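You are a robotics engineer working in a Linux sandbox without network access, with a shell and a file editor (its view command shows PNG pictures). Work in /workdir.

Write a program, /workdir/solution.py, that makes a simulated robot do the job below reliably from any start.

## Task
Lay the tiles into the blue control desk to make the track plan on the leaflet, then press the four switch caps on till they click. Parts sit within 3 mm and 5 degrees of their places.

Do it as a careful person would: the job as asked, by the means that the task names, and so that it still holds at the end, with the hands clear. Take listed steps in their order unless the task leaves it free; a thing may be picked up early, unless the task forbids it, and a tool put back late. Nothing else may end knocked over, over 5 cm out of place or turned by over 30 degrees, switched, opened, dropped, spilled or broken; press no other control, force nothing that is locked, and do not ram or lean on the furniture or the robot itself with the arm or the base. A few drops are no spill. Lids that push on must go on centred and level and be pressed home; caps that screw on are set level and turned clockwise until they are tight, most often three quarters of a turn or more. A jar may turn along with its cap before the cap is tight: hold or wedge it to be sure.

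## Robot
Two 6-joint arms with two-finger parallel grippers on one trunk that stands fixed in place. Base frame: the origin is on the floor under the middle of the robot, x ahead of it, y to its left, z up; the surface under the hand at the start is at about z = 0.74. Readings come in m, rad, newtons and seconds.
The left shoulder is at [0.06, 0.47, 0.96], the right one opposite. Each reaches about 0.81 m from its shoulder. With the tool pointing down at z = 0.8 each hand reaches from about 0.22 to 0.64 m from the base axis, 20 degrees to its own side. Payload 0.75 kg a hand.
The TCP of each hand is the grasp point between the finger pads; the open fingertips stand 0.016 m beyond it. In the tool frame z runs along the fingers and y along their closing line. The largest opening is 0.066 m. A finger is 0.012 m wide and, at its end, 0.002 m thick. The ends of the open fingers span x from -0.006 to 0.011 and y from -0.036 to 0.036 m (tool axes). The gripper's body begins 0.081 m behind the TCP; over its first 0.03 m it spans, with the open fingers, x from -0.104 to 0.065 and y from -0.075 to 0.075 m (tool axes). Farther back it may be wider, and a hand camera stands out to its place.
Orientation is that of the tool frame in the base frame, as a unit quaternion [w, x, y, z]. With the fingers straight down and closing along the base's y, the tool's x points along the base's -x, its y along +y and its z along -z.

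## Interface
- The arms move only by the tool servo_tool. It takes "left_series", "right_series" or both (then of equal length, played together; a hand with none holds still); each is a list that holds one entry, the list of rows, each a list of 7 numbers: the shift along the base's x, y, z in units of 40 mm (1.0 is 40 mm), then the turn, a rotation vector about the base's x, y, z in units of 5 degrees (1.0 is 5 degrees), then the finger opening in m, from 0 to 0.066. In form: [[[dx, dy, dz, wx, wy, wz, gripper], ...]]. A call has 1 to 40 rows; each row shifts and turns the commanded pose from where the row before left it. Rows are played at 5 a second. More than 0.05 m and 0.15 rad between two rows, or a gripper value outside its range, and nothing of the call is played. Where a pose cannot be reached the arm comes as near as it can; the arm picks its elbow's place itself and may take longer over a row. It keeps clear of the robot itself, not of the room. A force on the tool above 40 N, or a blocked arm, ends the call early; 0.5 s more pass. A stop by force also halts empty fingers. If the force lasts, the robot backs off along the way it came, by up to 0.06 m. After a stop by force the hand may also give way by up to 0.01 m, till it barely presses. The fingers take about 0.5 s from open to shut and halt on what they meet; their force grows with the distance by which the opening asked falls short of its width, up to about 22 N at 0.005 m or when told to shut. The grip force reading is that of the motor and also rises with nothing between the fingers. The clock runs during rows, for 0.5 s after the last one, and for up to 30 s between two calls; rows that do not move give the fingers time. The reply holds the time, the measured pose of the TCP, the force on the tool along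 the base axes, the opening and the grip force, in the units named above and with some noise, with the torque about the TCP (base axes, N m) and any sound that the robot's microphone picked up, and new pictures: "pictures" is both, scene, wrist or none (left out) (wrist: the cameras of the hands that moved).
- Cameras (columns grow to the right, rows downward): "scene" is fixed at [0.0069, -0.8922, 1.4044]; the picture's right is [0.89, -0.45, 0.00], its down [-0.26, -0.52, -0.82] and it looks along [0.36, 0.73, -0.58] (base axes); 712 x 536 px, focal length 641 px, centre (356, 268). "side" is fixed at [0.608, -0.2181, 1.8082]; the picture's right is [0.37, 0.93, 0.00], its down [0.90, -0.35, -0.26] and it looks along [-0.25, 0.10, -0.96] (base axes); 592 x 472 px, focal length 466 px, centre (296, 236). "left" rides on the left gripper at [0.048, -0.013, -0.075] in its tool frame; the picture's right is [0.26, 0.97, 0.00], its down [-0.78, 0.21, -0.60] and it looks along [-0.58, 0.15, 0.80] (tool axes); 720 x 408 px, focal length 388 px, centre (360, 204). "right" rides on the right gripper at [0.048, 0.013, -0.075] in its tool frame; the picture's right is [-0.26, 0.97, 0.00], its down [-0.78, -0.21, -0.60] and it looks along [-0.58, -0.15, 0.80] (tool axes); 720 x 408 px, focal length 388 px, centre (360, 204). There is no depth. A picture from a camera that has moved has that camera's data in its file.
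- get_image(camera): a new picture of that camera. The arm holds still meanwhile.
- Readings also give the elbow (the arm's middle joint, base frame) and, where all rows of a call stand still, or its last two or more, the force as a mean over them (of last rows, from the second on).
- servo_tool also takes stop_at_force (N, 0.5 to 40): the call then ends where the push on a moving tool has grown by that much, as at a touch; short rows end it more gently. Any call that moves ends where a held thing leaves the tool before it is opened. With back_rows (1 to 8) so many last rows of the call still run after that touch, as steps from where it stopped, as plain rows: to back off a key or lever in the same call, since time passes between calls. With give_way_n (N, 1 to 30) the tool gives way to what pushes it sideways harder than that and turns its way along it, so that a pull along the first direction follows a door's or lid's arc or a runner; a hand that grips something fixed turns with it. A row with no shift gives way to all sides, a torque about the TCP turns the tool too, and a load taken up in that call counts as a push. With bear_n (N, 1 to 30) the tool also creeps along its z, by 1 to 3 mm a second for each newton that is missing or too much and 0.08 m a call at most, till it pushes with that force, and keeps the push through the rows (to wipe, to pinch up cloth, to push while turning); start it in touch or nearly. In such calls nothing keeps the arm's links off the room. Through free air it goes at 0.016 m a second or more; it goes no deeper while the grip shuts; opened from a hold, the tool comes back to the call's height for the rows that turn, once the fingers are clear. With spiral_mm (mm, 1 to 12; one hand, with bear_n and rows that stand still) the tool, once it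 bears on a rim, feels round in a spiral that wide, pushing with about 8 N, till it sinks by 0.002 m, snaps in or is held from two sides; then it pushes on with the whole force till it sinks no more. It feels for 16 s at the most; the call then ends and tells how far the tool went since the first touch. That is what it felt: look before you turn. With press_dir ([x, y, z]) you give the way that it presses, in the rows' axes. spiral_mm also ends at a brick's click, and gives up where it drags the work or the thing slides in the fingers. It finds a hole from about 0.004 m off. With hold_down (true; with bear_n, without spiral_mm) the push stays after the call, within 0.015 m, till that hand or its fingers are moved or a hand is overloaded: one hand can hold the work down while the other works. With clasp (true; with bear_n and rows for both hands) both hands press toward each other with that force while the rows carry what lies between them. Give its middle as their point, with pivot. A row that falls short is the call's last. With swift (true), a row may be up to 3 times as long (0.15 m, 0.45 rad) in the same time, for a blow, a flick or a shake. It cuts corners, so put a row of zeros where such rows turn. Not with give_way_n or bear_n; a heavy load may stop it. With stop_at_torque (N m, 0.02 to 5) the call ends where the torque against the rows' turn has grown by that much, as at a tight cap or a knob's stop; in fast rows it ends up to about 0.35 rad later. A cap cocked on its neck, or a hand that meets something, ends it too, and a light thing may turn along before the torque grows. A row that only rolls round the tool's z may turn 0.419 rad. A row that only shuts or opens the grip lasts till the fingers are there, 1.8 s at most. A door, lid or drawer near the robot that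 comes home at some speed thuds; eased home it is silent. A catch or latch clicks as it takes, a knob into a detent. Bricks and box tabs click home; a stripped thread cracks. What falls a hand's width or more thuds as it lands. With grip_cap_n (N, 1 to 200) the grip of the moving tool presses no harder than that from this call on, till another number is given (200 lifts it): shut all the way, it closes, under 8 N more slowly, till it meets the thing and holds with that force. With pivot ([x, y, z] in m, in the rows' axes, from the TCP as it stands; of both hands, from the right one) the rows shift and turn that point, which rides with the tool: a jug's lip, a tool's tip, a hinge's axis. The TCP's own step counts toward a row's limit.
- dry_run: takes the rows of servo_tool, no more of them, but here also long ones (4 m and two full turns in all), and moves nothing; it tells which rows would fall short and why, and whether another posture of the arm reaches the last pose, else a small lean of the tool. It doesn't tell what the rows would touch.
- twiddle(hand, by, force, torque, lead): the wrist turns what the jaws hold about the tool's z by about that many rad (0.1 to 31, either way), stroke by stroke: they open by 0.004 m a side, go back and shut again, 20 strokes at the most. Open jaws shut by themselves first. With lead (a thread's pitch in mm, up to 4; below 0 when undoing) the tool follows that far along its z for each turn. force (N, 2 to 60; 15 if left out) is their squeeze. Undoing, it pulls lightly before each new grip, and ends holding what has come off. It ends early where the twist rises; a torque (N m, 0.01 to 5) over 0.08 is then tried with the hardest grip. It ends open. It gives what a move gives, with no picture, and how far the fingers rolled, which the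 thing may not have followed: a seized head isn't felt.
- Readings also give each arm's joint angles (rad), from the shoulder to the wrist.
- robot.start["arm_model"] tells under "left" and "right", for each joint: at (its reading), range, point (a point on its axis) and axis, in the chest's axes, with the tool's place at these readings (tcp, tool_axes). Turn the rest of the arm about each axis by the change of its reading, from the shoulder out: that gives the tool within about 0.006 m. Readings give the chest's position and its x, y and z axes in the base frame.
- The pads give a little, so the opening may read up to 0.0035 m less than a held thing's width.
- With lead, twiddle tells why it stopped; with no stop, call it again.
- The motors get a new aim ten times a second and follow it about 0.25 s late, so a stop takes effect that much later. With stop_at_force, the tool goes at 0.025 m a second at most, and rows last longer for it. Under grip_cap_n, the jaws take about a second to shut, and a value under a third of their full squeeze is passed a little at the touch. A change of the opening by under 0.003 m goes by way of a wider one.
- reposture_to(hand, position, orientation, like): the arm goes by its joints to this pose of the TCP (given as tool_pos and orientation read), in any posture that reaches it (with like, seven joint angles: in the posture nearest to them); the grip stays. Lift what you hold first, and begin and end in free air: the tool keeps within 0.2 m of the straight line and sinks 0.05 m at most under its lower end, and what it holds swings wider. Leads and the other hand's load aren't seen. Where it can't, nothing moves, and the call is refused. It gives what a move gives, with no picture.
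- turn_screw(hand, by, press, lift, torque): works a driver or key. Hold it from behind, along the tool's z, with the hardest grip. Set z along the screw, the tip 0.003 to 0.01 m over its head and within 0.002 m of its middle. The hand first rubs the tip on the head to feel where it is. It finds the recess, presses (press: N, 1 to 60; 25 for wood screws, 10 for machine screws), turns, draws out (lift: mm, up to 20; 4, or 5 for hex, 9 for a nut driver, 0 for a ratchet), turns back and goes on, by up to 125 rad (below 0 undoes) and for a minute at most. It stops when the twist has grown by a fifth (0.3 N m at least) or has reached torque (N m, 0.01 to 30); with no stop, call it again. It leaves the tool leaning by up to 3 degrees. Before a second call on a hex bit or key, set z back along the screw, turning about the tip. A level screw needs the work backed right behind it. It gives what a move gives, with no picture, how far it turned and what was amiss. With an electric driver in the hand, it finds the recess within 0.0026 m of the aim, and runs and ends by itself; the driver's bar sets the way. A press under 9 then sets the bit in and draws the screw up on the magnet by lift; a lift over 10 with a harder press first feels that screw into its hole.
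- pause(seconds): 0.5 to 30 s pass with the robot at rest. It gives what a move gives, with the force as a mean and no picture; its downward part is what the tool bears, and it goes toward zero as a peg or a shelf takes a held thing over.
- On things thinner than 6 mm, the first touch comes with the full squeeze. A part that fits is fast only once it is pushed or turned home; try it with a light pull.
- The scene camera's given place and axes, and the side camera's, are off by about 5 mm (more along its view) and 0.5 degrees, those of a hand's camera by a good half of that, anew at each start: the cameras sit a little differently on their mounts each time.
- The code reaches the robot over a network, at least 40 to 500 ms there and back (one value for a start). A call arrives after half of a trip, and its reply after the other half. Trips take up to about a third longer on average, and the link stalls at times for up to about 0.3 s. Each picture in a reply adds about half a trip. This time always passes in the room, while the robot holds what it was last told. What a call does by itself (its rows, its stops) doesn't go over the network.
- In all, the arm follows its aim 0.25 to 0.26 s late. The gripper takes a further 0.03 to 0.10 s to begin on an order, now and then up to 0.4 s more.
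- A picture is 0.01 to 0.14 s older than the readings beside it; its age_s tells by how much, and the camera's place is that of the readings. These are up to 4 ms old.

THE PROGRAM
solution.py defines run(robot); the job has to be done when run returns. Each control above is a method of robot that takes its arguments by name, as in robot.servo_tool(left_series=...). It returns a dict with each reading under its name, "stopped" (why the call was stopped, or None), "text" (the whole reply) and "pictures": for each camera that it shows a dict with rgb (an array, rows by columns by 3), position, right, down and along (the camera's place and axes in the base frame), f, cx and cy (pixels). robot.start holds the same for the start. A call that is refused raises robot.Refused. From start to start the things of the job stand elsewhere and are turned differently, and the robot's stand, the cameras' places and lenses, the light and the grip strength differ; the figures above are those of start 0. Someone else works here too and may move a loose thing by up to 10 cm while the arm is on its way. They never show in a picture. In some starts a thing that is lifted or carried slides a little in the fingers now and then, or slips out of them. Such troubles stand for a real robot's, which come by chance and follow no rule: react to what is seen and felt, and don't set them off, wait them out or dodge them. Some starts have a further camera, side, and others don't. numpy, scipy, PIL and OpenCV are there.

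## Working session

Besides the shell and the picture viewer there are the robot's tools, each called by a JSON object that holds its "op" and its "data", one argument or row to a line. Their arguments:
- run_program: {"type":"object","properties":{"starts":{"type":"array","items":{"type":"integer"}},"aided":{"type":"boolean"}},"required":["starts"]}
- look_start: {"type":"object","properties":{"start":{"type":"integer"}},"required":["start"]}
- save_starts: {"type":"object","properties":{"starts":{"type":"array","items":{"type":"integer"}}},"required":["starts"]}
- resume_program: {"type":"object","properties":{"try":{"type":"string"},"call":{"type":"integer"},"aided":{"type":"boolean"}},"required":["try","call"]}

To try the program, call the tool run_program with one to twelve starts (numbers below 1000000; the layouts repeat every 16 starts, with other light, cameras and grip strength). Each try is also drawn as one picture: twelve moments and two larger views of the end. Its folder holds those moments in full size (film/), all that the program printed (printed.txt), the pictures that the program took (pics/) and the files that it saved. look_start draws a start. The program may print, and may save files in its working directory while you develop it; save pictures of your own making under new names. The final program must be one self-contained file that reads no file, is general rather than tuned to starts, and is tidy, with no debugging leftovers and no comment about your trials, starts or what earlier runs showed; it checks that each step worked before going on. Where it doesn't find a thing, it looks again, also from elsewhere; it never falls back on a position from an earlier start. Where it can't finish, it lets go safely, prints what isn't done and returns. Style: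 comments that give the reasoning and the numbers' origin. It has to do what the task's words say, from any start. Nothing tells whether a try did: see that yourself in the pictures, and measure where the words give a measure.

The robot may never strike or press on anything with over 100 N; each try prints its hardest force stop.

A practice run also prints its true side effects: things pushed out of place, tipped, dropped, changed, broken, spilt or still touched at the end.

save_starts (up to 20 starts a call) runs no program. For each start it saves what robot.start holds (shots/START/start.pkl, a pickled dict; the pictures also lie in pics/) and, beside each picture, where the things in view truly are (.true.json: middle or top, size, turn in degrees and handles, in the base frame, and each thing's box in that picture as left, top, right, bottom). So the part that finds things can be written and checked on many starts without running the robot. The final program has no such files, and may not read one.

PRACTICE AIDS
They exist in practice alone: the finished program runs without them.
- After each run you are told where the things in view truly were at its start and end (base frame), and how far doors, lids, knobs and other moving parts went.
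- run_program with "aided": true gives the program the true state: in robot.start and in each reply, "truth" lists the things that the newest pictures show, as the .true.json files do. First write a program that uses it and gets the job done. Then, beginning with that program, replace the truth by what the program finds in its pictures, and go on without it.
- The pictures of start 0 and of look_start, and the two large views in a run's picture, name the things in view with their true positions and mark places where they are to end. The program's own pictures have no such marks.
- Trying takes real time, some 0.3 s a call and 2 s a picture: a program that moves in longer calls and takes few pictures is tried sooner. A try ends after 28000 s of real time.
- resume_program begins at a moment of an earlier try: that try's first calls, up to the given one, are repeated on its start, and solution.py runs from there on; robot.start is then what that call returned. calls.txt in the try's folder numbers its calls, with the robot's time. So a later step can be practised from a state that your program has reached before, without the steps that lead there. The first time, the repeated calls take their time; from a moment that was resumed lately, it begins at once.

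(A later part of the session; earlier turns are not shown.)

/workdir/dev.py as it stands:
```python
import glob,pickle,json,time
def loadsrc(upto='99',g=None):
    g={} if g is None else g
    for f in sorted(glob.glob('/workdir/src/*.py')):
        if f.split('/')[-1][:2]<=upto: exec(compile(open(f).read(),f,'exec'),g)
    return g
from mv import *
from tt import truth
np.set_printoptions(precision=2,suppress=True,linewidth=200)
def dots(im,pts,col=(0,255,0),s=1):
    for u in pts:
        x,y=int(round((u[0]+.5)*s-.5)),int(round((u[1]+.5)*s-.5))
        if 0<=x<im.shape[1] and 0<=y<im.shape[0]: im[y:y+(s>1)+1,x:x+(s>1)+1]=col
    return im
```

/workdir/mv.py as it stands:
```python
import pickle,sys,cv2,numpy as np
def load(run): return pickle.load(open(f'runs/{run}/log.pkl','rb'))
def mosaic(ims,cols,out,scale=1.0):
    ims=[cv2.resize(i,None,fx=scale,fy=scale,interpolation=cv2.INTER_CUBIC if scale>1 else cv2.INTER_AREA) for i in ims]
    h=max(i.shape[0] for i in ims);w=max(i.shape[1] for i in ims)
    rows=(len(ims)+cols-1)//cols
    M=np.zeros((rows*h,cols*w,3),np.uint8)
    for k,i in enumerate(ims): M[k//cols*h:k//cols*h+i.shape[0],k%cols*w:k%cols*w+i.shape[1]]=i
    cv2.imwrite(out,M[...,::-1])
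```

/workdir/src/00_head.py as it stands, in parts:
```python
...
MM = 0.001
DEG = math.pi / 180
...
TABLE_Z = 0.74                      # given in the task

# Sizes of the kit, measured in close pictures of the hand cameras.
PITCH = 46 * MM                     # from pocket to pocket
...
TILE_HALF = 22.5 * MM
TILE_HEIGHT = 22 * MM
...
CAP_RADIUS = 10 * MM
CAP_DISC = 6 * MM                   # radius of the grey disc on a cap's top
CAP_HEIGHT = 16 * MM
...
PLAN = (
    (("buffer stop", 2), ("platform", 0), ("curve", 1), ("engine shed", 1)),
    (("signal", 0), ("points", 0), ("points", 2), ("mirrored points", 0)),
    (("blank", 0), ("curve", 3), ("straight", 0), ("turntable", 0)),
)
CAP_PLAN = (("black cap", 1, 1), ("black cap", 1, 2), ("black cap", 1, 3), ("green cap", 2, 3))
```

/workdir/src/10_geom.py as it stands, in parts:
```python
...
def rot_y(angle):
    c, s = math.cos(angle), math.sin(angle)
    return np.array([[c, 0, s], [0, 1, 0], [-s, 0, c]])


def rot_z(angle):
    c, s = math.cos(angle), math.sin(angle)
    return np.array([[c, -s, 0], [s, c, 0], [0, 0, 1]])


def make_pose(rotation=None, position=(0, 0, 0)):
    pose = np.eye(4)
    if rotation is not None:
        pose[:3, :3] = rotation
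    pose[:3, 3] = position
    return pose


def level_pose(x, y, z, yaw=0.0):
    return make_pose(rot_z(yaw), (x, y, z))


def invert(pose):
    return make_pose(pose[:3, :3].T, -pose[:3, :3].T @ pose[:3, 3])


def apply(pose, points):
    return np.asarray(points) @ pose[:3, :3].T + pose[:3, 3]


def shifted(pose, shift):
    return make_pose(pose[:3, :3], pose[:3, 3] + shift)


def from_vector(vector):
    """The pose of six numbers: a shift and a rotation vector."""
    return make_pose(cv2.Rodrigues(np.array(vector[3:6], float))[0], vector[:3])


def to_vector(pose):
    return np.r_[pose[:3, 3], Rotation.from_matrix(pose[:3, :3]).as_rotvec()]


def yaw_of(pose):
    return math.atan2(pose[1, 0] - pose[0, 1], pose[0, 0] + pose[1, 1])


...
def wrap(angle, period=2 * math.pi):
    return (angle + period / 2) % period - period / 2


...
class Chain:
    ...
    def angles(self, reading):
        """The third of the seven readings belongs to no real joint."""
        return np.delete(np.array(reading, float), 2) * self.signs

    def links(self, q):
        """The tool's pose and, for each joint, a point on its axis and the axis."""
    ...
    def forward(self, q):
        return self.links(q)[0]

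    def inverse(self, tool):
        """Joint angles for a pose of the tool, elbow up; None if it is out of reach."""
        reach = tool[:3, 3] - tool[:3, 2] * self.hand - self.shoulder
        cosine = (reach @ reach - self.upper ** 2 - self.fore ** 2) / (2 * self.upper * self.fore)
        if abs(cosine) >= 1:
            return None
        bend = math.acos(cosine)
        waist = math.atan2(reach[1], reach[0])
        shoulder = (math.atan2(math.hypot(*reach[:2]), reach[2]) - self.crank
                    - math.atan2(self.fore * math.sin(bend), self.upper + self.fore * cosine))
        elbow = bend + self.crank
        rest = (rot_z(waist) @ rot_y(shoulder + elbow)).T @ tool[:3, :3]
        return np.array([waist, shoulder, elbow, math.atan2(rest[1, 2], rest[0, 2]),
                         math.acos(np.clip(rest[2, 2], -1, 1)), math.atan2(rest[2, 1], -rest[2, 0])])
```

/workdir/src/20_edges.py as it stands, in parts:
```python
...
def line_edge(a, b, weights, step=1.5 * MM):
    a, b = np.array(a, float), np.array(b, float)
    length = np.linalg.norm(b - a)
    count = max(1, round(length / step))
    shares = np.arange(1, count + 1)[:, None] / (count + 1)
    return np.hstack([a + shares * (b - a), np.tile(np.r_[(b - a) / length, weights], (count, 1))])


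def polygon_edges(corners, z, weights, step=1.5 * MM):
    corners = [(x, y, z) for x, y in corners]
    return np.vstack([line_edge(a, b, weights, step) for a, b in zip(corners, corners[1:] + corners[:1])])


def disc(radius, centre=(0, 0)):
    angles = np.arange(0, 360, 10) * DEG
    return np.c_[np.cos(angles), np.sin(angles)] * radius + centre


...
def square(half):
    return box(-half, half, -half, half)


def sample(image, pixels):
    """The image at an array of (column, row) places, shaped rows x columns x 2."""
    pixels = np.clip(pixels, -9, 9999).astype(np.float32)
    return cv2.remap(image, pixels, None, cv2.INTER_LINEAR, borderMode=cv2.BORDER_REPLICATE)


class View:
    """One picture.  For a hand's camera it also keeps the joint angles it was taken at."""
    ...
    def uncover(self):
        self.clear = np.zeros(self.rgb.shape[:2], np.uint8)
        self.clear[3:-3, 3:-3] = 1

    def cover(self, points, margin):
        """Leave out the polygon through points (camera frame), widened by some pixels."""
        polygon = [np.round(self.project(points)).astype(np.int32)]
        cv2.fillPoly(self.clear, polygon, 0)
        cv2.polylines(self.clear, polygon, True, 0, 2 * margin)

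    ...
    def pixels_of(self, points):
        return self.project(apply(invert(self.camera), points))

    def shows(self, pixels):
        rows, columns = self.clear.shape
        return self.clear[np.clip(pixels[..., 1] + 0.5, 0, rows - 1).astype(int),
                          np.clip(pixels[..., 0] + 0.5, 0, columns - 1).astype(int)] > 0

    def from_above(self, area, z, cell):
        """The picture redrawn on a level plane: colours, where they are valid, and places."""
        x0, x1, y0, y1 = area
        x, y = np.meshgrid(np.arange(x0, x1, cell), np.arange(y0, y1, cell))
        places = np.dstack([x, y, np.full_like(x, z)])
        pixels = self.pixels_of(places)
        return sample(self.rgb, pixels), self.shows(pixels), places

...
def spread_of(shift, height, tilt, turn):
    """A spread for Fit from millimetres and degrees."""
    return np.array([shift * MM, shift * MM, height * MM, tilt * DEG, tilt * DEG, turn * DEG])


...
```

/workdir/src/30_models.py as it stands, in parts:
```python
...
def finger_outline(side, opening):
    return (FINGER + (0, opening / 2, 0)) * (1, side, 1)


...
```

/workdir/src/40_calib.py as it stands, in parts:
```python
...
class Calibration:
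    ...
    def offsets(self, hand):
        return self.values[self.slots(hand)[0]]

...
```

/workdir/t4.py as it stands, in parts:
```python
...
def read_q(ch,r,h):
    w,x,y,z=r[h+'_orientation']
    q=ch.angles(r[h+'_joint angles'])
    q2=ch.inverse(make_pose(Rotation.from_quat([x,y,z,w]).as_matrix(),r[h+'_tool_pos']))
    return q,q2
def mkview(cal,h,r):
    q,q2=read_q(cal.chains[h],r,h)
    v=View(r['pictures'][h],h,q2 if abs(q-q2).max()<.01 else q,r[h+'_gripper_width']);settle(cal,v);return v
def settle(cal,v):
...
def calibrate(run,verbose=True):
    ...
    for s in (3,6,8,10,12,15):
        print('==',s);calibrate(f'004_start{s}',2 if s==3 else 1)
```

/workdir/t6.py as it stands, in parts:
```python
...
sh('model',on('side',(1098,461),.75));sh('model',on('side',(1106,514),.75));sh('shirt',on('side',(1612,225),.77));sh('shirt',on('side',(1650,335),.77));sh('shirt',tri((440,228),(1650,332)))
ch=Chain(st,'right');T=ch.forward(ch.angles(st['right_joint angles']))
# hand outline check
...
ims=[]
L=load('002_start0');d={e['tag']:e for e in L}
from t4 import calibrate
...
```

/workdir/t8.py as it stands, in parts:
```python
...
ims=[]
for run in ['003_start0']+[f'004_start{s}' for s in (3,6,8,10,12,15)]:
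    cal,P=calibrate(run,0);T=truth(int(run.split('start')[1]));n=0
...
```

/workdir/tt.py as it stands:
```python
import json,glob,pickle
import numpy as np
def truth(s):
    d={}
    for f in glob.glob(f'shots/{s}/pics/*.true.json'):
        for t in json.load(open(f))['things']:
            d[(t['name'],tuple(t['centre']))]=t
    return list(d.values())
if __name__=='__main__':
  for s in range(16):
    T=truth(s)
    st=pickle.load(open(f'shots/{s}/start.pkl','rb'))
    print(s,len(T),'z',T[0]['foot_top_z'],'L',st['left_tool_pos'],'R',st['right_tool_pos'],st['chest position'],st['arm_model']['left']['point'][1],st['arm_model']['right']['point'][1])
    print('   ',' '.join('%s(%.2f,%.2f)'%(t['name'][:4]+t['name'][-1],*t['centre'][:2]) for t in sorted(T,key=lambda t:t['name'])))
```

View /workdir/v/a.png

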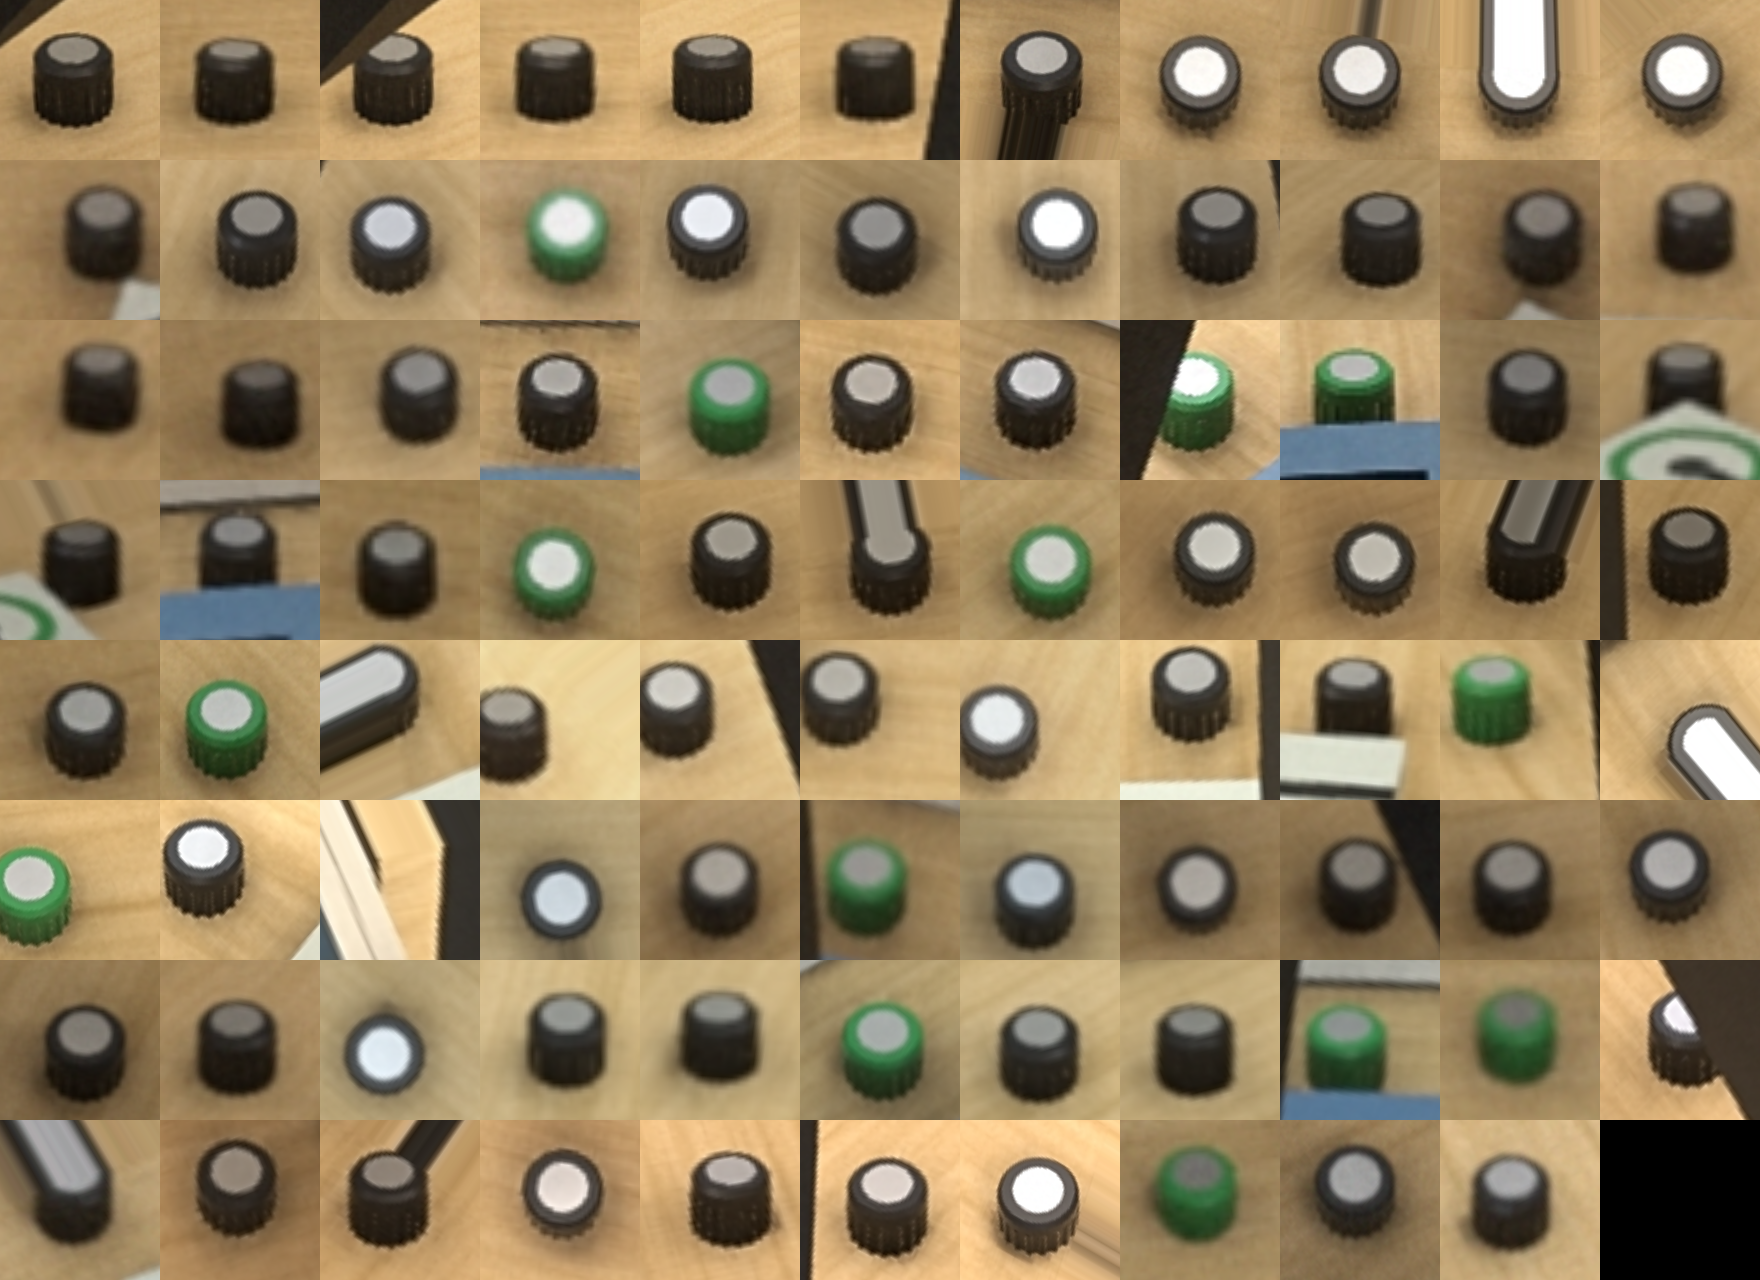

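```bash
cd /workdir && sed -i 's/CAP_DISC = 6 \* MM  /CAP_DISC = 6.5 * MM/' src/00_head.py && cat > src/35_parts.py <<'E'


# The tiles' prints, in mm.  An ink is given by its share of the ground's red, green and blue.
BLACK, HOLE = (0.3, 0.3, 0.32), (0.2, 0.2, 0.2)
RED, YELLOW, BLUE, GREEN = (1.03, 0.37, 0.37), (1.15, 0.92, 0.3), (0.39, 0.54, 0.9), (0.4, 0.7, 0.48)
TRACK = box(-23, 23, -3, 3)
BRANCH = np.array([(-22.5, 3), (-22.5, -3), (-19.7, -3), (3, 19.7), (3, 22.5), (-3, 22.5)])
PRINTS = {
    "blank": [],
    "straight": [(BLACK, TRACK)],
    "curve": [(BLACK, BRANCH)],
    "buffer stop": [(BLACK, box(-23, 8, -3, 3)), (RED, box(8, 14, -11, 11))],
    "engine shed": [(BLACK, box(-23, -6, -3, 3)), (BLUE, box(-6, 18, -14, 14))],
    "platform": [(BLACK, TRACK), (YELLOW, box(-20, 20, 7, 18))],
    "signal": [(BLACK, TRACK), (BLACK, box(-12, 3, -13.7, -11.3)), (RED, disc(6.5, (9, -12.5)))],
    "points": [(BLACK, TRACK), (BLACK, BRANCH * (1, -1)), (HOLE, disc(5.5))],
    "mirrored points": [(BLACK, TRACK), (BLACK, BRANCH), (HOLE, disc(5.5))],
    "turntable": [(GREEN, disc(18.5)), ((1, 1, 1), disc(14)), (BLACK, box(-23, -6, -3, 3)), (HOLE, disc(5.5))],
}
SAME_AFTER = {"blank": 1, "straight": 2}        # quarter turns that leave a print as it was


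def is_tile(kind):
    return kind in PRINTS


def height_of(kind):
    return TILE_HEIGHT if is_tile(kind) else CAP_HEIGHT


def half_of(kind):
    return TILE_HALF if is_tile(kind) else CAP_RADIUS


def ink_at(kind, places, blur):
    """A print's colours at an array of places on the tile, blurred over some mm."""
    image = np.ones((400, 400, 3), np.float32)          # 8 pixels to the mm
    for ink, corners in PRINTS[kind]:
        cv2.fillPoly(image, [np.round(corners * 8 + 200).astype(np.int32)], ink)
    return sample(cv2.GaussianBlur(image, (0, 0), 8 * blur), places / MM * 8 + 200)


def print_edges(kind):
    """The edges within a print that no other ink covers."""
    if not PRINTS[kind]:
        return np.zeros((0, 9))
    edges = np.vstack([polygon_edges(corners * MM, 0, (0, 0, 0)) for _, corners in PRINTS[kind]])
    aside = np.c_[-edges[:, 4], edges[:, 3]] * MM
    left, right = ink_at(kind, np.array([edges[:, :2] + aside, edges[:, :2] - aside]), 0.1)
    contrast = abs(left - right).sum(1, keepdims=True)
    edges[:, 6:] = (left - right) / (contrast + 1e-9)
    return edges[(contrast[:, 0] > 0.8) & (abs(edges[:, :2]).max(1) < TILE_HALF - 1.5 * MM)]


TILE_OUTLINE = polygon_edges(square(TILE_HALF), 0, (0, 0.4, 0.6))   # wood lacks green and blue
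TILE_EDGES = {kind: np.vstack([TILE_OUTLINE, print_edges(kind)]) for kind in PRINTS}
TILE_GRID = np.dstack(np.meshgrid(*[np.linspace(-19.5, 19.5, 27) * MM] * 2, 0))
TILE_LOOKS = {(kind, turns): ink_at(kind, (TILE_GRID @ rot_z(turns * 90 * DEG))[..., :2], 0.9)
              for kind in PRINTS for turns in range(SAME_AFTER.get(kind, 4))}


def edges_of(kind, pose):
    """A part's edges when it has this pose in the camera's frame."""
    if is_tile(kind):
        return TILE_EDGES[kind]
    # Black and green are both poor in red.  A cap's outline runs round the far side of
    # its shoulder, which lies 2 mm under its top, and round the near side of its base.
    eye = invert(pose)[:2, 3]
    dark = (-1, 0, 0)
    shoulder, base = (polygon_edges(disc(CAP_RADIUS), z, dark) for z in (-2 * MM, -CAP_HEIGHT + 0.3 * MM))
    near = base[:, :2] @ eye > CAP_RADIUS ** 2
    edges = [polygon_edges(disc(CAP_DISC), 0, (1, 0, 0)), shoulder[~near], base[near]]
    for i in np.flatnonzero(near != np.roll(near, 1)):
        a, b = (shoulder[i], base[i]) if near[i] else (base[i], shoulder[i])
        edges.append(line_edge(a[:3], b[:3], dark))
    return np.vstack(edges)


class Part:
    def __init__(self, kind, pose):
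        self.kind, self.pose = kind, pose


def name_tile(view, pose):
    """The tile whose print shows at this pose, turned as its print is; None if none does."""
    pixels = view.pixels_of(apply(pose, TILE_GRID))
    colours, shown = sample(view.rgb, pixels), view.shows(pixels)
    if shown.mean() < 0.5:
        return None
    least = colours[shown].min(1)
    ground = np.median(colours[shown][least >= np.percentile(least, 60)], axis=0) + 1
    misses = {key: ((colours / ground - look)[shown] ** 2).mean() for key, look in TILE_LOOKS.items()}
    kind, turns = min(misses, key=misses.get)
    if misses[kind, turns] > 0.11 ** 2 or ground.min() < 0.72 * ground.max():
        return None
    return Part(kind, pose @ level_pose(0, 0, 0, turns * 90 * DEG))


def name_cap(view, pose):
    """The cap that shows at this pose; None if there is no grey disc in a darker rim."""
    rings = np.array([np.c_[disc(radius), np.zeros(36)] for radius in (3.5 * MM, 8.2 * MM)])
    middle, rim = np.median(sample(view.rgb, view.pixels_of(apply(pose, rings))), axis=1)
    if rim[0] > 0.75 * middle[0] or middle.min() < 0.7 * middle.max():
        return None
    return Part("green cap" if rim[1] > 1.15 * max(rim[0], rim[2]) else "black cap", pose)


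def peaks_of(score, floor, width):
    """The row and column of each place that beats the floor and its surroundings."""
    return map(tuple, np.argwhere((score > floor) & (score >= cv2.dilate(score, np.ones((width, width))))))


def find_tiles(view, area):
    """The level tiles on the table: squares of the right size that carry a known print."""
    half = 15
    colours, valid, places = view.from_above(area, TABLE_Z + TILE_HEIGHT, TILE_HALF / half)
    light = np.log(colours @ np.float32([0, 0.4, 0.6]) + 10)
    slope_x, slope_y = (cv2.Sobel(light, -1, *order, scale=1 / 8) * valid for order in ((1, 0), (0, 1)))
    u, v = np.meshgrid(*[np.arange(-22, 23)] * 2)
    scores = []
    for yaw in np.arange(0, 90, 6) * DEG:
        sides = []
        for angle in yaw + np.arange(4) * 90 * DEG:
            c, s = math.cos(angle), math.sin(angle)
            line = np.maximum(1 - abs(u * c + v * s - half), 0) * (abs(v * c - u * s) < half - 1)
            inward = -(slope_x * c + slope_y * s) - abs(slope_y * c - slope_x * s)
            sides.append(cv2.filter2D(np.clip(inward / 0.06, 0, 1), -1, np.float32(line / line.sum())))
        scores.append(sum(sides) / 4)
    scores = np.array(scores)
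    for peak in peaks_of(scores.max(0), 0.55, half):
        guess = level_pose(*places[peak], scores[:, peak[0], peak[1]].argmax() * 6 * DEG)
        fit = Fit(view, TILE_OUTLINE, invert(view.camera) @ guess, spread_of(3, 1, 0.3, 4), (6, 4, 2, 2))
        part = name_tile(view, view.camera @ fit.pose)
        if part and fit.quality > 0.55 and fit.visible > 0.85:
            yield part


def find_caps(view, area):
    """The upright caps on the table: bright discs in dark rings."""
    colours, valid, places = view.from_above(area, TABLE_Z + CAP_HEIGHT, MM)
    light = np.log(colours[..., 0] + 10)
    u, v = np.meshgrid(*[np.arange(-10, 11)] * 2)
    radius, sector = np.hypot(u, v) * MM, np.arctan2(v, u) // (60 * DEG) % 6

    def mean_over(mask):
        return cv2.filter2D(light, -1, np.float32(mask / mask.sum()))

    rim = np.max([mean_over((abs(radius - 8.3 * MM) < MM) & (sector == i)) for i in range(6)], axis=0)
    for peak in peaks_of((mean_over(radius < 5.5 * MM) - rim) * valid, 0.15, 21):
        guess = invert(view.camera) @ level_pose(*places[peak])
        fit = Fit(view, edges_of("black cap", guess), guess, spread_of(2, 1, 0.3, 0.1), (4, 2, 2))
        part = name_cap(view, view.camera @ fit.pose)
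        if part and fit.quality > 0.65 and fit.visible > 0.75:
            yield part
E
cat > t9.py <<'E'
from t4 import *
AREA=(.12,.85,-.75,.55)
for run in ['002_start0','003_start0']+[f'004_start{s}' for s in (3,6,8,10,12,15)]:
    cal,P=calibrate(run,0);T=truth(int(run.split('start')[1]));n=0;t0=time.process_time()
    for h,e in P[:16]:
        v=mkview(cal,h,e['r']);found=[*find_tiles(v,AREA),*find_caps(v,AREA)];used=set()
        for p in found:
            d=[np.hypot(*(p.pose[:2,3]-t['centre'][:2])) for t in T];i=int(np.argmin(d));t=T[i]
            ok=d[i]<.02 and t['name'].replace(' tile','').replace('switch ','')==p.kind and i not in used and (not is_tile(p.kind) or abs(wrap(yaw_of(p.pose)/DEG-t['yaw'],90*SAME_AFTER.get(p.kind,4)))<4)
            used.add(i);n+=ok
            if not ok: print('  FALSE',h,e['tag'],p.kind,apply(invert(cal.desk),p.pose[:3,3]),t['name'],'%.3f'%d[i])
        for i,t in enumerate(T):
            c=np.array([*t['centre'][:2],t['foot_top_z'][1]]);r=.034 if 'tile' in t['name'] else .016
            d=v.camera[:3,3]-c;el=np.degrees(np.arcsin(d[2]/np.linalg.norm(d)))
            if i not in used and el>35 and v.shows(v.pixels_of(c+np.c_[disc(r),np.zeros(36)])).all(): print('  MISS',h,e['tag'],t['name'],'dist %.2f el %.0f'%(np.linalg.norm(d),el))
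    print(run,n,'%.1fs'%((time.process_time()-t0)/len(P[:16])))
E
python3 t9.py
```

```text
  FALSE right desk blank [ 0.16  0.25 -0.  ] points tile 0.120
  FALSE right desk blank [-0.06  0.28 -0.01] engine shed tile 0.256
  FALSE right leaf2 blank [ 0.12  0.18 -0.  ] points tile 0.145
002_start0 5 1.5s
  FALSE right side3 blank [ 0.15  0.18 -0.  ] points tile 0.121
  FALSE right side3 blank [ 0.05  0.41 -0.01] points tile 0.313
  FALSE right side4 blank [ 0.17  0.24 -0.  ] points tile 0.106
  FALSE right side5 blank [ 0.17  0.23 -0.  ] points tile 0.102
  FALSE right side6 blank [ 0.19  0.25 -0.  ] points tile 0.099
  FALSE right side6 blank [ 0.17  0.19 -0.  ] points tile 0.102
003_start0 28 1.5s
  MISS left start points tile dist 0.35 el 62
  MISS left start black switch cap dist 0.46 el 43
  FALSE left l2 blank [-0.05  0.23 -0.  ] engine shed tile 0.201
004_start3 37 1.5s
  MISS left start black switch cap dist 0.51 el 48
  FALSE right start blank [ 0.1   0.19 -0.01] points tile 0.111
004_start6 35 1.5s
  FALSE left start blank [-0.1   0.13 -0.  ] platform tile 0.116
  FALSE left start platform [-0.19  0.06 -0.  ] platform tile 0.004
  FALSE left start blank [-0.21  0.13 -0.  ] platform tile 0.069
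  MISS left start black switch cap dist 0.56 el 43
  FALSE right start black cap [ 0.07  0.35 -0.01] blank tile 0.215
004_start8 40 1.5s
004_start10 34 1.5s
  FALSE right start blank [ 0.09  0.19 -0.  ] green switch cap 0.136
  FALSE right start blank [ 0.09  0.26 -0.  ] green switch cap 0.180
  FALSE right start black cap [ 0.06  0.38 -0.01] green switch cap 0.276
  FALSE right start green cap [-0.03  0.12 -0.01] green switch cap 0.004
  MISS right r5 black switch cap dist 0.37 el 36
  MISS left l2 black switch cap dist 0.42 el 41
  MISS left l3 black switch cap dist 0.37 el 42
004_start12 32 1.5s
  MISS left start green switch cap dist 0.49 el 43
  FALSE right start blank [ 0.09  0.18 -0.  ] buffer stop tile 0.174
  MISS left l1 green switch cap dist 0.42 el 49
004_start15 28 1.4s
```

```bash
cd /workdir && df -h . | tail -1; ls runs/004_start3/pics | head; python3 - <<'E'
p='/workdir/src/10_geom.py';s=open(p).read()
a=s.index('    def inverse')
s=s[:a]+'''    def inverse(self, tools):
        """Joint angles, elbow up, for one or many poses; out of reach, the elbow is straight."""
        x, y, z = np.moveaxis(tools[..., :3, 3] - tools[..., :3, 2] * self.hand - self.shoulder, -1, 0)
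        cosine = (x * x + y * y + z * z - self.upper ** 2 - self.fore ** 2) / (2 * self.upper * self.fore)
        bend = np.arccos(np.clip(cosine, -1, 1))
        waist = np.arctan2(y, x)
        shoulder = (np.arctan2(np.hypot(x, y), z) - self.crank
                    - np.arctan2(self.fore * np.sin(bend), self.upper + self.fore * np.cos(bend)))
        elbow = bend + self.crank
        # The rows of the tool's rotation, taken into the forearm's frame.
        x, y, z = np.moveaxis(tools[..., :3, :3], (-2, -1), (0, 1))
        x, y = x * np.cos(waist) + y * np.sin(waist), y * np.cos(waist) - x * np.sin(waist)
        pitch = shoulder + elbow
        x, z = x * np.cos(pitch) - z * np.sin(pitch), z * np.cos(pitch) + x * np.sin(pitch)
        return np.stack([waist, shoulder, elbow, np.arctan2(y[2], x[2]),
                         np.arccos(np.clip(z[2], -1, 1)), np.arctan2(z[1], -z[0])], axis=-1)
'''
open(p,'w').write(s)
E
cat > src/50_room.py <<'E'


# ---------------------------------------------------------------- what the hands must keep clear of

FAR = 9.0
# Boxes round the furniture, in the desk's frame, triangulated from the two fixed cameras.
EASEL_FOOT, EASEL_LEAN = 0.142, 30 * DEG        # where the easels' boards meet the table, and their lean
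EASELS = np.array([[(-0.196, EASEL_FOOT, -FAR), (0.222, FAR, 0.245)],
                   [(0.415, EASEL_FOOT, -FAR), (FAR, FAR, 0.245)]])
FURNITURE = np.array([[(-FAR, 0.345, -FAR), (FAR, FAR, FAR)],           # the wall
                      [(-FAR, 0.273, 0.254), (-0.008, FAR, FAR)],       # the window and its sill
                      [(-FAR, -0.15, -FAR), (-0.40, 0.06, 0.035)],      # a pile of shirts
                      [(0.505, -0.09, -FAR), (FAR, 0.005, 0.035)]])     # a model turntable
PLATFORM = np.array([(-FAR, -FAR, -FAR), (0.165, FAR, 0.875)])          # under the arms; base frame

# Balls that enclose the hand: x, y, z in the tool's frame and the radius.
HAND_BALLS = np.array([(-100, 12, -115, 25), (-100, -12, -115, 25),     # the bracket on its back
                       (0, 48, -92, 36), (0, -48, -92, 36),             # the fingers' rail
                       (44, 0, -85, 28),                                # the camera
                       (0, 0, -150, 40), (0, 0, -200, 45),              # motor and wrist
                       (2, 42, -48, 25), (2, -42, -48, 25),             # the knuckles
                       (3, 34, -10, 12), (3, -34, -10, 12)]) * MM


def box_distance(points, low, high):
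    beyond = np.maximum(np.maximum(low - points, points - high), 0)
    return np.sqrt(np.einsum("...i,...i", beyond, beyond))


def furniture_distance(desk, points):
    local = apply(invert(desk), points)
    board = ((EASEL_FOOT - local[..., 1]) * math.cos(EASEL_LEAN)
             + (points[..., 2] - TABLE_Z) * math.sin(EASEL_LEAN))
    return np.min([np.maximum(box_distance(local, *easel), board) for easel in EASELS]
                  + [box_distance(local, *piece) for piece in FURNITURE]
                  + [box_distance(points, *PLATFORM)], axis=0)


def carried(tools, points):
    """Where points of the tool's frame lie, for one or many poses of the tool."""
    return points @ np.swapaxes(tools[..., :3, :3], -1, -2) + tools[..., None, :3, 3]


def clearance(desk, tools):
    return (furniture_distance(desk, carried(tools, HAND_BALLS[:, :3])) - HAND_BALLS[:, 3]).min(-1)


def desk_distance(desk, points):
    return box_distance(apply(invert(desk), points), np.r_[-DESK_HALF, -FAR], np.r_[DESK_HALF, 0])


def part_distance(part, points):
    half = half_of(part.kind)
    return box_distance(apply(invert(part.pose), points), (-half, -half, -height_of(part.kind)), (half, half, 0))


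def in_sight(desk, eye, points):
    """Which points neither the furniture nor the desk hides from the eye."""
    rays = points + np.linspace(0, 0.8, 12)[:, None, None] ** 2 * (eye - points)
    return (np.minimum(furniture_distance(desk, rays) - 8 * MM, desk_distance(desk, rays)) > 0).all(0)
E
cat > src/60_arm.py <<'E'


# ---------------------------------------------------------------- moving an arm

DOWN = np.diag([-1.0, 1.0, -1.0])
WIDE_OPEN = 0.066
CRUISE_Z = DESK_TOP + 82 * MM       # a carried tile then passes 25 mm over the desk's pins and caps
# Friction holds each joint till its aim is this far off, to either side: found by
# reversing the joints in small steps.
PLAY = np.array([2.5, 13, 7, 2, 2.5, 2]) / 1000


def tool_rotation(yaw, tilt):
    """Fingers down, then tilted about their closing line; above 0 the camera looks more steeply."""
    return rot_z(yaw) @ rot_y(tilt) @ DOWN


def at_cruise(tools):
    raised = tools.copy()
    raised[..., 2, 3] = np.maximum(raised[..., 2, 3], CRUISE_Z)
    return raised


class Arm:
    """One arm.  Its poses are true ones, by the calibration; its angles are as the joints read.

    The robot takes steps from its last aim, and the joints trail that aim.  The slack is the
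    share of the trailing that is due to friction and changes sides when a joint reverses.
    """

    def __init__(self, robot, hand, calibration):
        self.robot, self.hand, self.calibration = robot, hand, calibration
        self.chain = calibration.chains[hand]
        self.read(robot.start)
        self.aim, self.slack = self.q, np.zeros(6)
        self.opening = min(self.width, WIDE_OPEN)

    def read(self, reply):
        self.q = self.chain.angles(reply[self.hand + "_joint angles"])
        # The tool's pose is told more finely than the joints' angles are.
        rotation = Rotation.from_quat(np.roll(reply[self.hand + "_orientation"], -1)).as_matrix()
        fine = self.chain.inverse(make_pose(rotation, reply[self.hand + "_tool_pos"]))
        if abs(fine - self.q).max() < 0.02:
            self.q = fine
        self.width = reply[self.hand + "_gripper_width"]

    @property
    def tool(self):
        return self.calibration.tool(self.hand, self.q)

    def angles_for(self, tools):
        return self.chain.inverse(tools) - self.calibration.offsets(self.hand)

    def strain(self, tools):
        """0 for easy poses, more near the limits of the arm or the room, infinite beyond them."""
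        q = self.angles_for(tools)
        margins = np.array([
            (q[..., 2] - self.chain.crank - 0.33) / 0.25,       # a straight elbow loses a freedom,
            (q[..., 4] - 0.25) / 0.25,                          # and so does a straight wrist
            (np.minimum(q - self.chain.low, self.chain.high - q).min(-1) - 0.08) / 0.15,
            (clearance(self.calibration.desk, tools) - 4 * MM) / (22 * MM)])
        return np.where(margins < 0, np.inf, 2 * np.maximum(1 - margins, 0) ** 2).sum(0)

    def send(self, steps, **options):
        """Play rows of shifts and turns; tell whether all of them were played."""
        rows = [[*(step[:3] / 0.04).tolist(), *(step[3:] / (5 * DEG)).tolist(), float(self.opening)] for step in steps]
        reply = self.robot.servo_tool(**{self.hand + "_series": [rows]}, **options)
        self.read(reply)
        self.text = reply["text"]
        return not reply["stopped"] and "out of reach" not in reply["text"]

    def follow(self, path, pace=1.0):
        """Go through a list of joint angles, easing in and out; tell whether the arm got through."""
        path = np.vstack([self.q, path])
        slacks = [self.slack]
        for change in np.diff(path, axis=0):
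            slacks.append(np.where(abs(change) > 0.0004, np.sign(change) * PLAY, slacks[-1]))
        aims = self.aim + (path - self.q) + (np.array(slacks) - self.slack)
        # A row may be 0.05 m or 0.15 rad long.
        steps = self.steps_through(aims)
        lengths = np.maximum(np.linalg.norm(steps[:, :3], axis=1) / 0.04, np.linalg.norm(steps[:, 3:], axis=1) / 0.12)
        marks = np.r_[0, np.cumsum(lengths + 1e-6)] / pace
        speeds = np.r_[0, 0.5, np.ones(max(0, math.ceil(marks[-1] - 1))), 0.5]
        aims = np.array([np.interp(np.cumsum(speeds) / speeds.sum() * marks[-1], marks, a) for a in aims.T]).T
        steps, lag = self.steps_through(aims), self.aim - self.q
        for first in range(0, len(steps), 40):
            if not self.send(steps[first:first + 40]):
                self.aim = self.q + lag
                return False
        self.aim, self.slack = aims[-1], slacks[-1]
        return True

    def steps_through(self, aims):
        poses = np.array([self.chain.forward(q) for q in aims])
        turns = poses[1:, :3, :3] @ np.swapaxes(poses[:-1, :3, :3], 1, 2)
        return np.c_[np.diff(poses[:, :3, 3], axis=0), Rotation.from_matrix(turns).as_rotvec()]

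    def line(self, start, goal):
        """Joint angles along the straight way between two poses near each other."""
        change = to_vector(invert(start) @ goal)
        count = math.ceil(np.linalg.norm(change[:3]) / (15 * MM) + 1e-6)
        return self.angles_for(np.array([start @ from_vector(change * (i + 1) / count) for i in range(count)]))

    def move(self, goal, pace=0.4):
        return self.follow(self.line(self.tool, goal), pace)

    def swing(self, first, last, pull, lift):
        """A way between two postures that keeps its height, drawn in and raised in its middle."""
        heights = [self.calibration.tool(self.hand, q)[2, 3] for q in (first, last)]
        path = []
        for share in np.linspace(0, 1, math.ceil(abs(last - first).max() / 0.06) + 2)[1:]:
            bump = min(1.0, 1.5 * math.sin(math.pi * share))
            q = first + (last - first) * share + np.array([0, 0, 1, 0, 0, 0]) * pull * bump
            for _ in range(3):
                position = self.calibration.tool(self.hand, q)[:3, 3]
                too_high = position[2] - np.interp(share, (0, 1), heights) - lift * bump
                q[1] += too_high / max(0.15, math.hypot(*(position - self.chain.shoulder)[:2]))
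            path.append(q)
        return np.array(path)

    def travel(self, goal):
        """Up to cruising height, across by the plainest way that clears the furniture, and down."""
        up, down = self.line(self.tool, at_cruise(self.tool)), self.line(at_cruise(goal), goal)
        best_room, best = -math.inf, None
        for lift, pull in itertools.product((0, 0.05, 0.1), (0, 0.2, -0.2, 0.45, -0.45, 0.7)):
            across = self.swing(up[-1], self.angles_for(at_cruise(goal)), pull, lift)
            if pull and across[:, 2].min() < self.chain.crank + 0.33:
                continue
            tools = np.array([self.calibration.tool(self.hand, q) for q in across])
            room = min(20 * MM, clearance(self.calibration.desk, tools).min())
            if room > best_room + 2 * MM:
                best_room, best = room, across
            if best_room >= 18 * MM:
                break
        note("travel", self.hand, goal[:3, 3] * 1000, "room %.0f" % (best_room * 1000))  # DEV
        return self.follow(np.vstack([up, best, down]))

    def nudge(self, point, target, **options):
        """Bring a point of the tool's frame to a target a few mm away, as exactly as the arm can.

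        The robot follows small turns only roughly, so this uses a pure shift: the one which,
        once each joint's play is taken up, moves the point as far as is wanted.
        """
        def jacobian(q, point):
            tool, pivots, axes = self.chain.links(q)
            return np.c_[np.cross(axes, apply(tool, point) - pivots), axes].T

        wanted = target - apply(self.tool, point)
        to_joints = np.linalg.inv(jacobian(self.aim, np.zeros(3)))[:, :3]
        to_point = jacobian(self.q + self.calibration.offsets(self.hand), point)[:3]
        shift = wanted.copy()
        for _ in range(300):
            pushed = self.slack + to_joints @ shift
            slack = np.clip(pushed, -PLAY, PLAY)
            shift += 0.3 * (wanted - to_point @ (pushed - 0.9 * slack))
        count = max(2, math.ceil(np.linalg.norm(shift) / (4 * MM)))
        lag = self.aim - self.q
        done = self.send([np.r_[shift / count, 0, 0, 0]] * count, **options)
        self.aim = self.chain.inverse(shifted(self.chain.forward(self.aim), shift)) if done else self.q + lag
        self.slack = slack
        note("  nudge", wanted * 1000, "shift", shift * 1000, "left", (target - apply(self.tool, point)) * 1000, "slack", slack * 1000)  # DEV
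        return done

    def set_fingers(self, opening):
        self.opening = opening
        self.send([np.zeros(6)] * 2)

    def look(self):
        reply = self.robot.get_image(camera=self.hand)
        self.read(reply)
        view = View(reply["pictures"][self.hand], self.hand, self.q, self.width)
        self.place_view(view)
        return view

    def place_view(self, view):
        """Give a view its calibrated pose and leave the fingers out of it."""
        mount = self.calibration.mount(self.hand)
        view.camera = self.calibration.tool(self.hand, view.q) @ mount
        view.uncover()
        for side in (1, -1):
            view.cover(apply(invert(mount), finger_outline(side, view.opening)), 4)
E
python3 -c "
from dev import *
L=load('004_start3');e=L[3];import glob
for f in sorted(glob.glob('runs/004_start3/pics/*.png')):
    im=cv2.imread(f)[...,::-1];p=e['r']['pictures'][e['h']]['rgb']
    if im.shape==p.shape and (im==p).all(): print(f)
print(e['r']['pictures'][e['h']].keys(),e['r'].keys())
"; head -5 runs/004_start3/calls.txt
```

```text
/dev/vda        252G  1.9G   80G   3% /
000_left.json
000_left.png
000_right.json
000_right.png
000_scene.json
000_scene.png
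000_side.json
000_side.png
001_right.json
001_right.png
runs/004_start3/pics/003_right.png
dict_keys(['position', 'right', 'down', 'along', 'f', 'cx', 'cy', 'age_s', 'rgb']) dict_keys(['stopped', 'text', 'time_s', 'left_tool_pos', 'left_orientation', 'left_wrist_force', 'left_wrist_torque', 'left_gripper_width', 'left_grip_force', 'left_joint angles', 'left_elbow', 'right_tool_pos', 'right_orientation', 'right_wrist_force', 'right_wrist_torque', 'right_gripper_width', 'right_grip_force', 'right_joint angles', 'right_elbow', "right joints allow a turn about the tool's z of", 'chest position', 'chest axes', 'truth', 'pictures'])
1 3.5 s servo_tool
2 5.5 s servo_tool
3 7.8 s servo_tool
4 10.5 s servo_tool
5 12.4 s servo_tool
```

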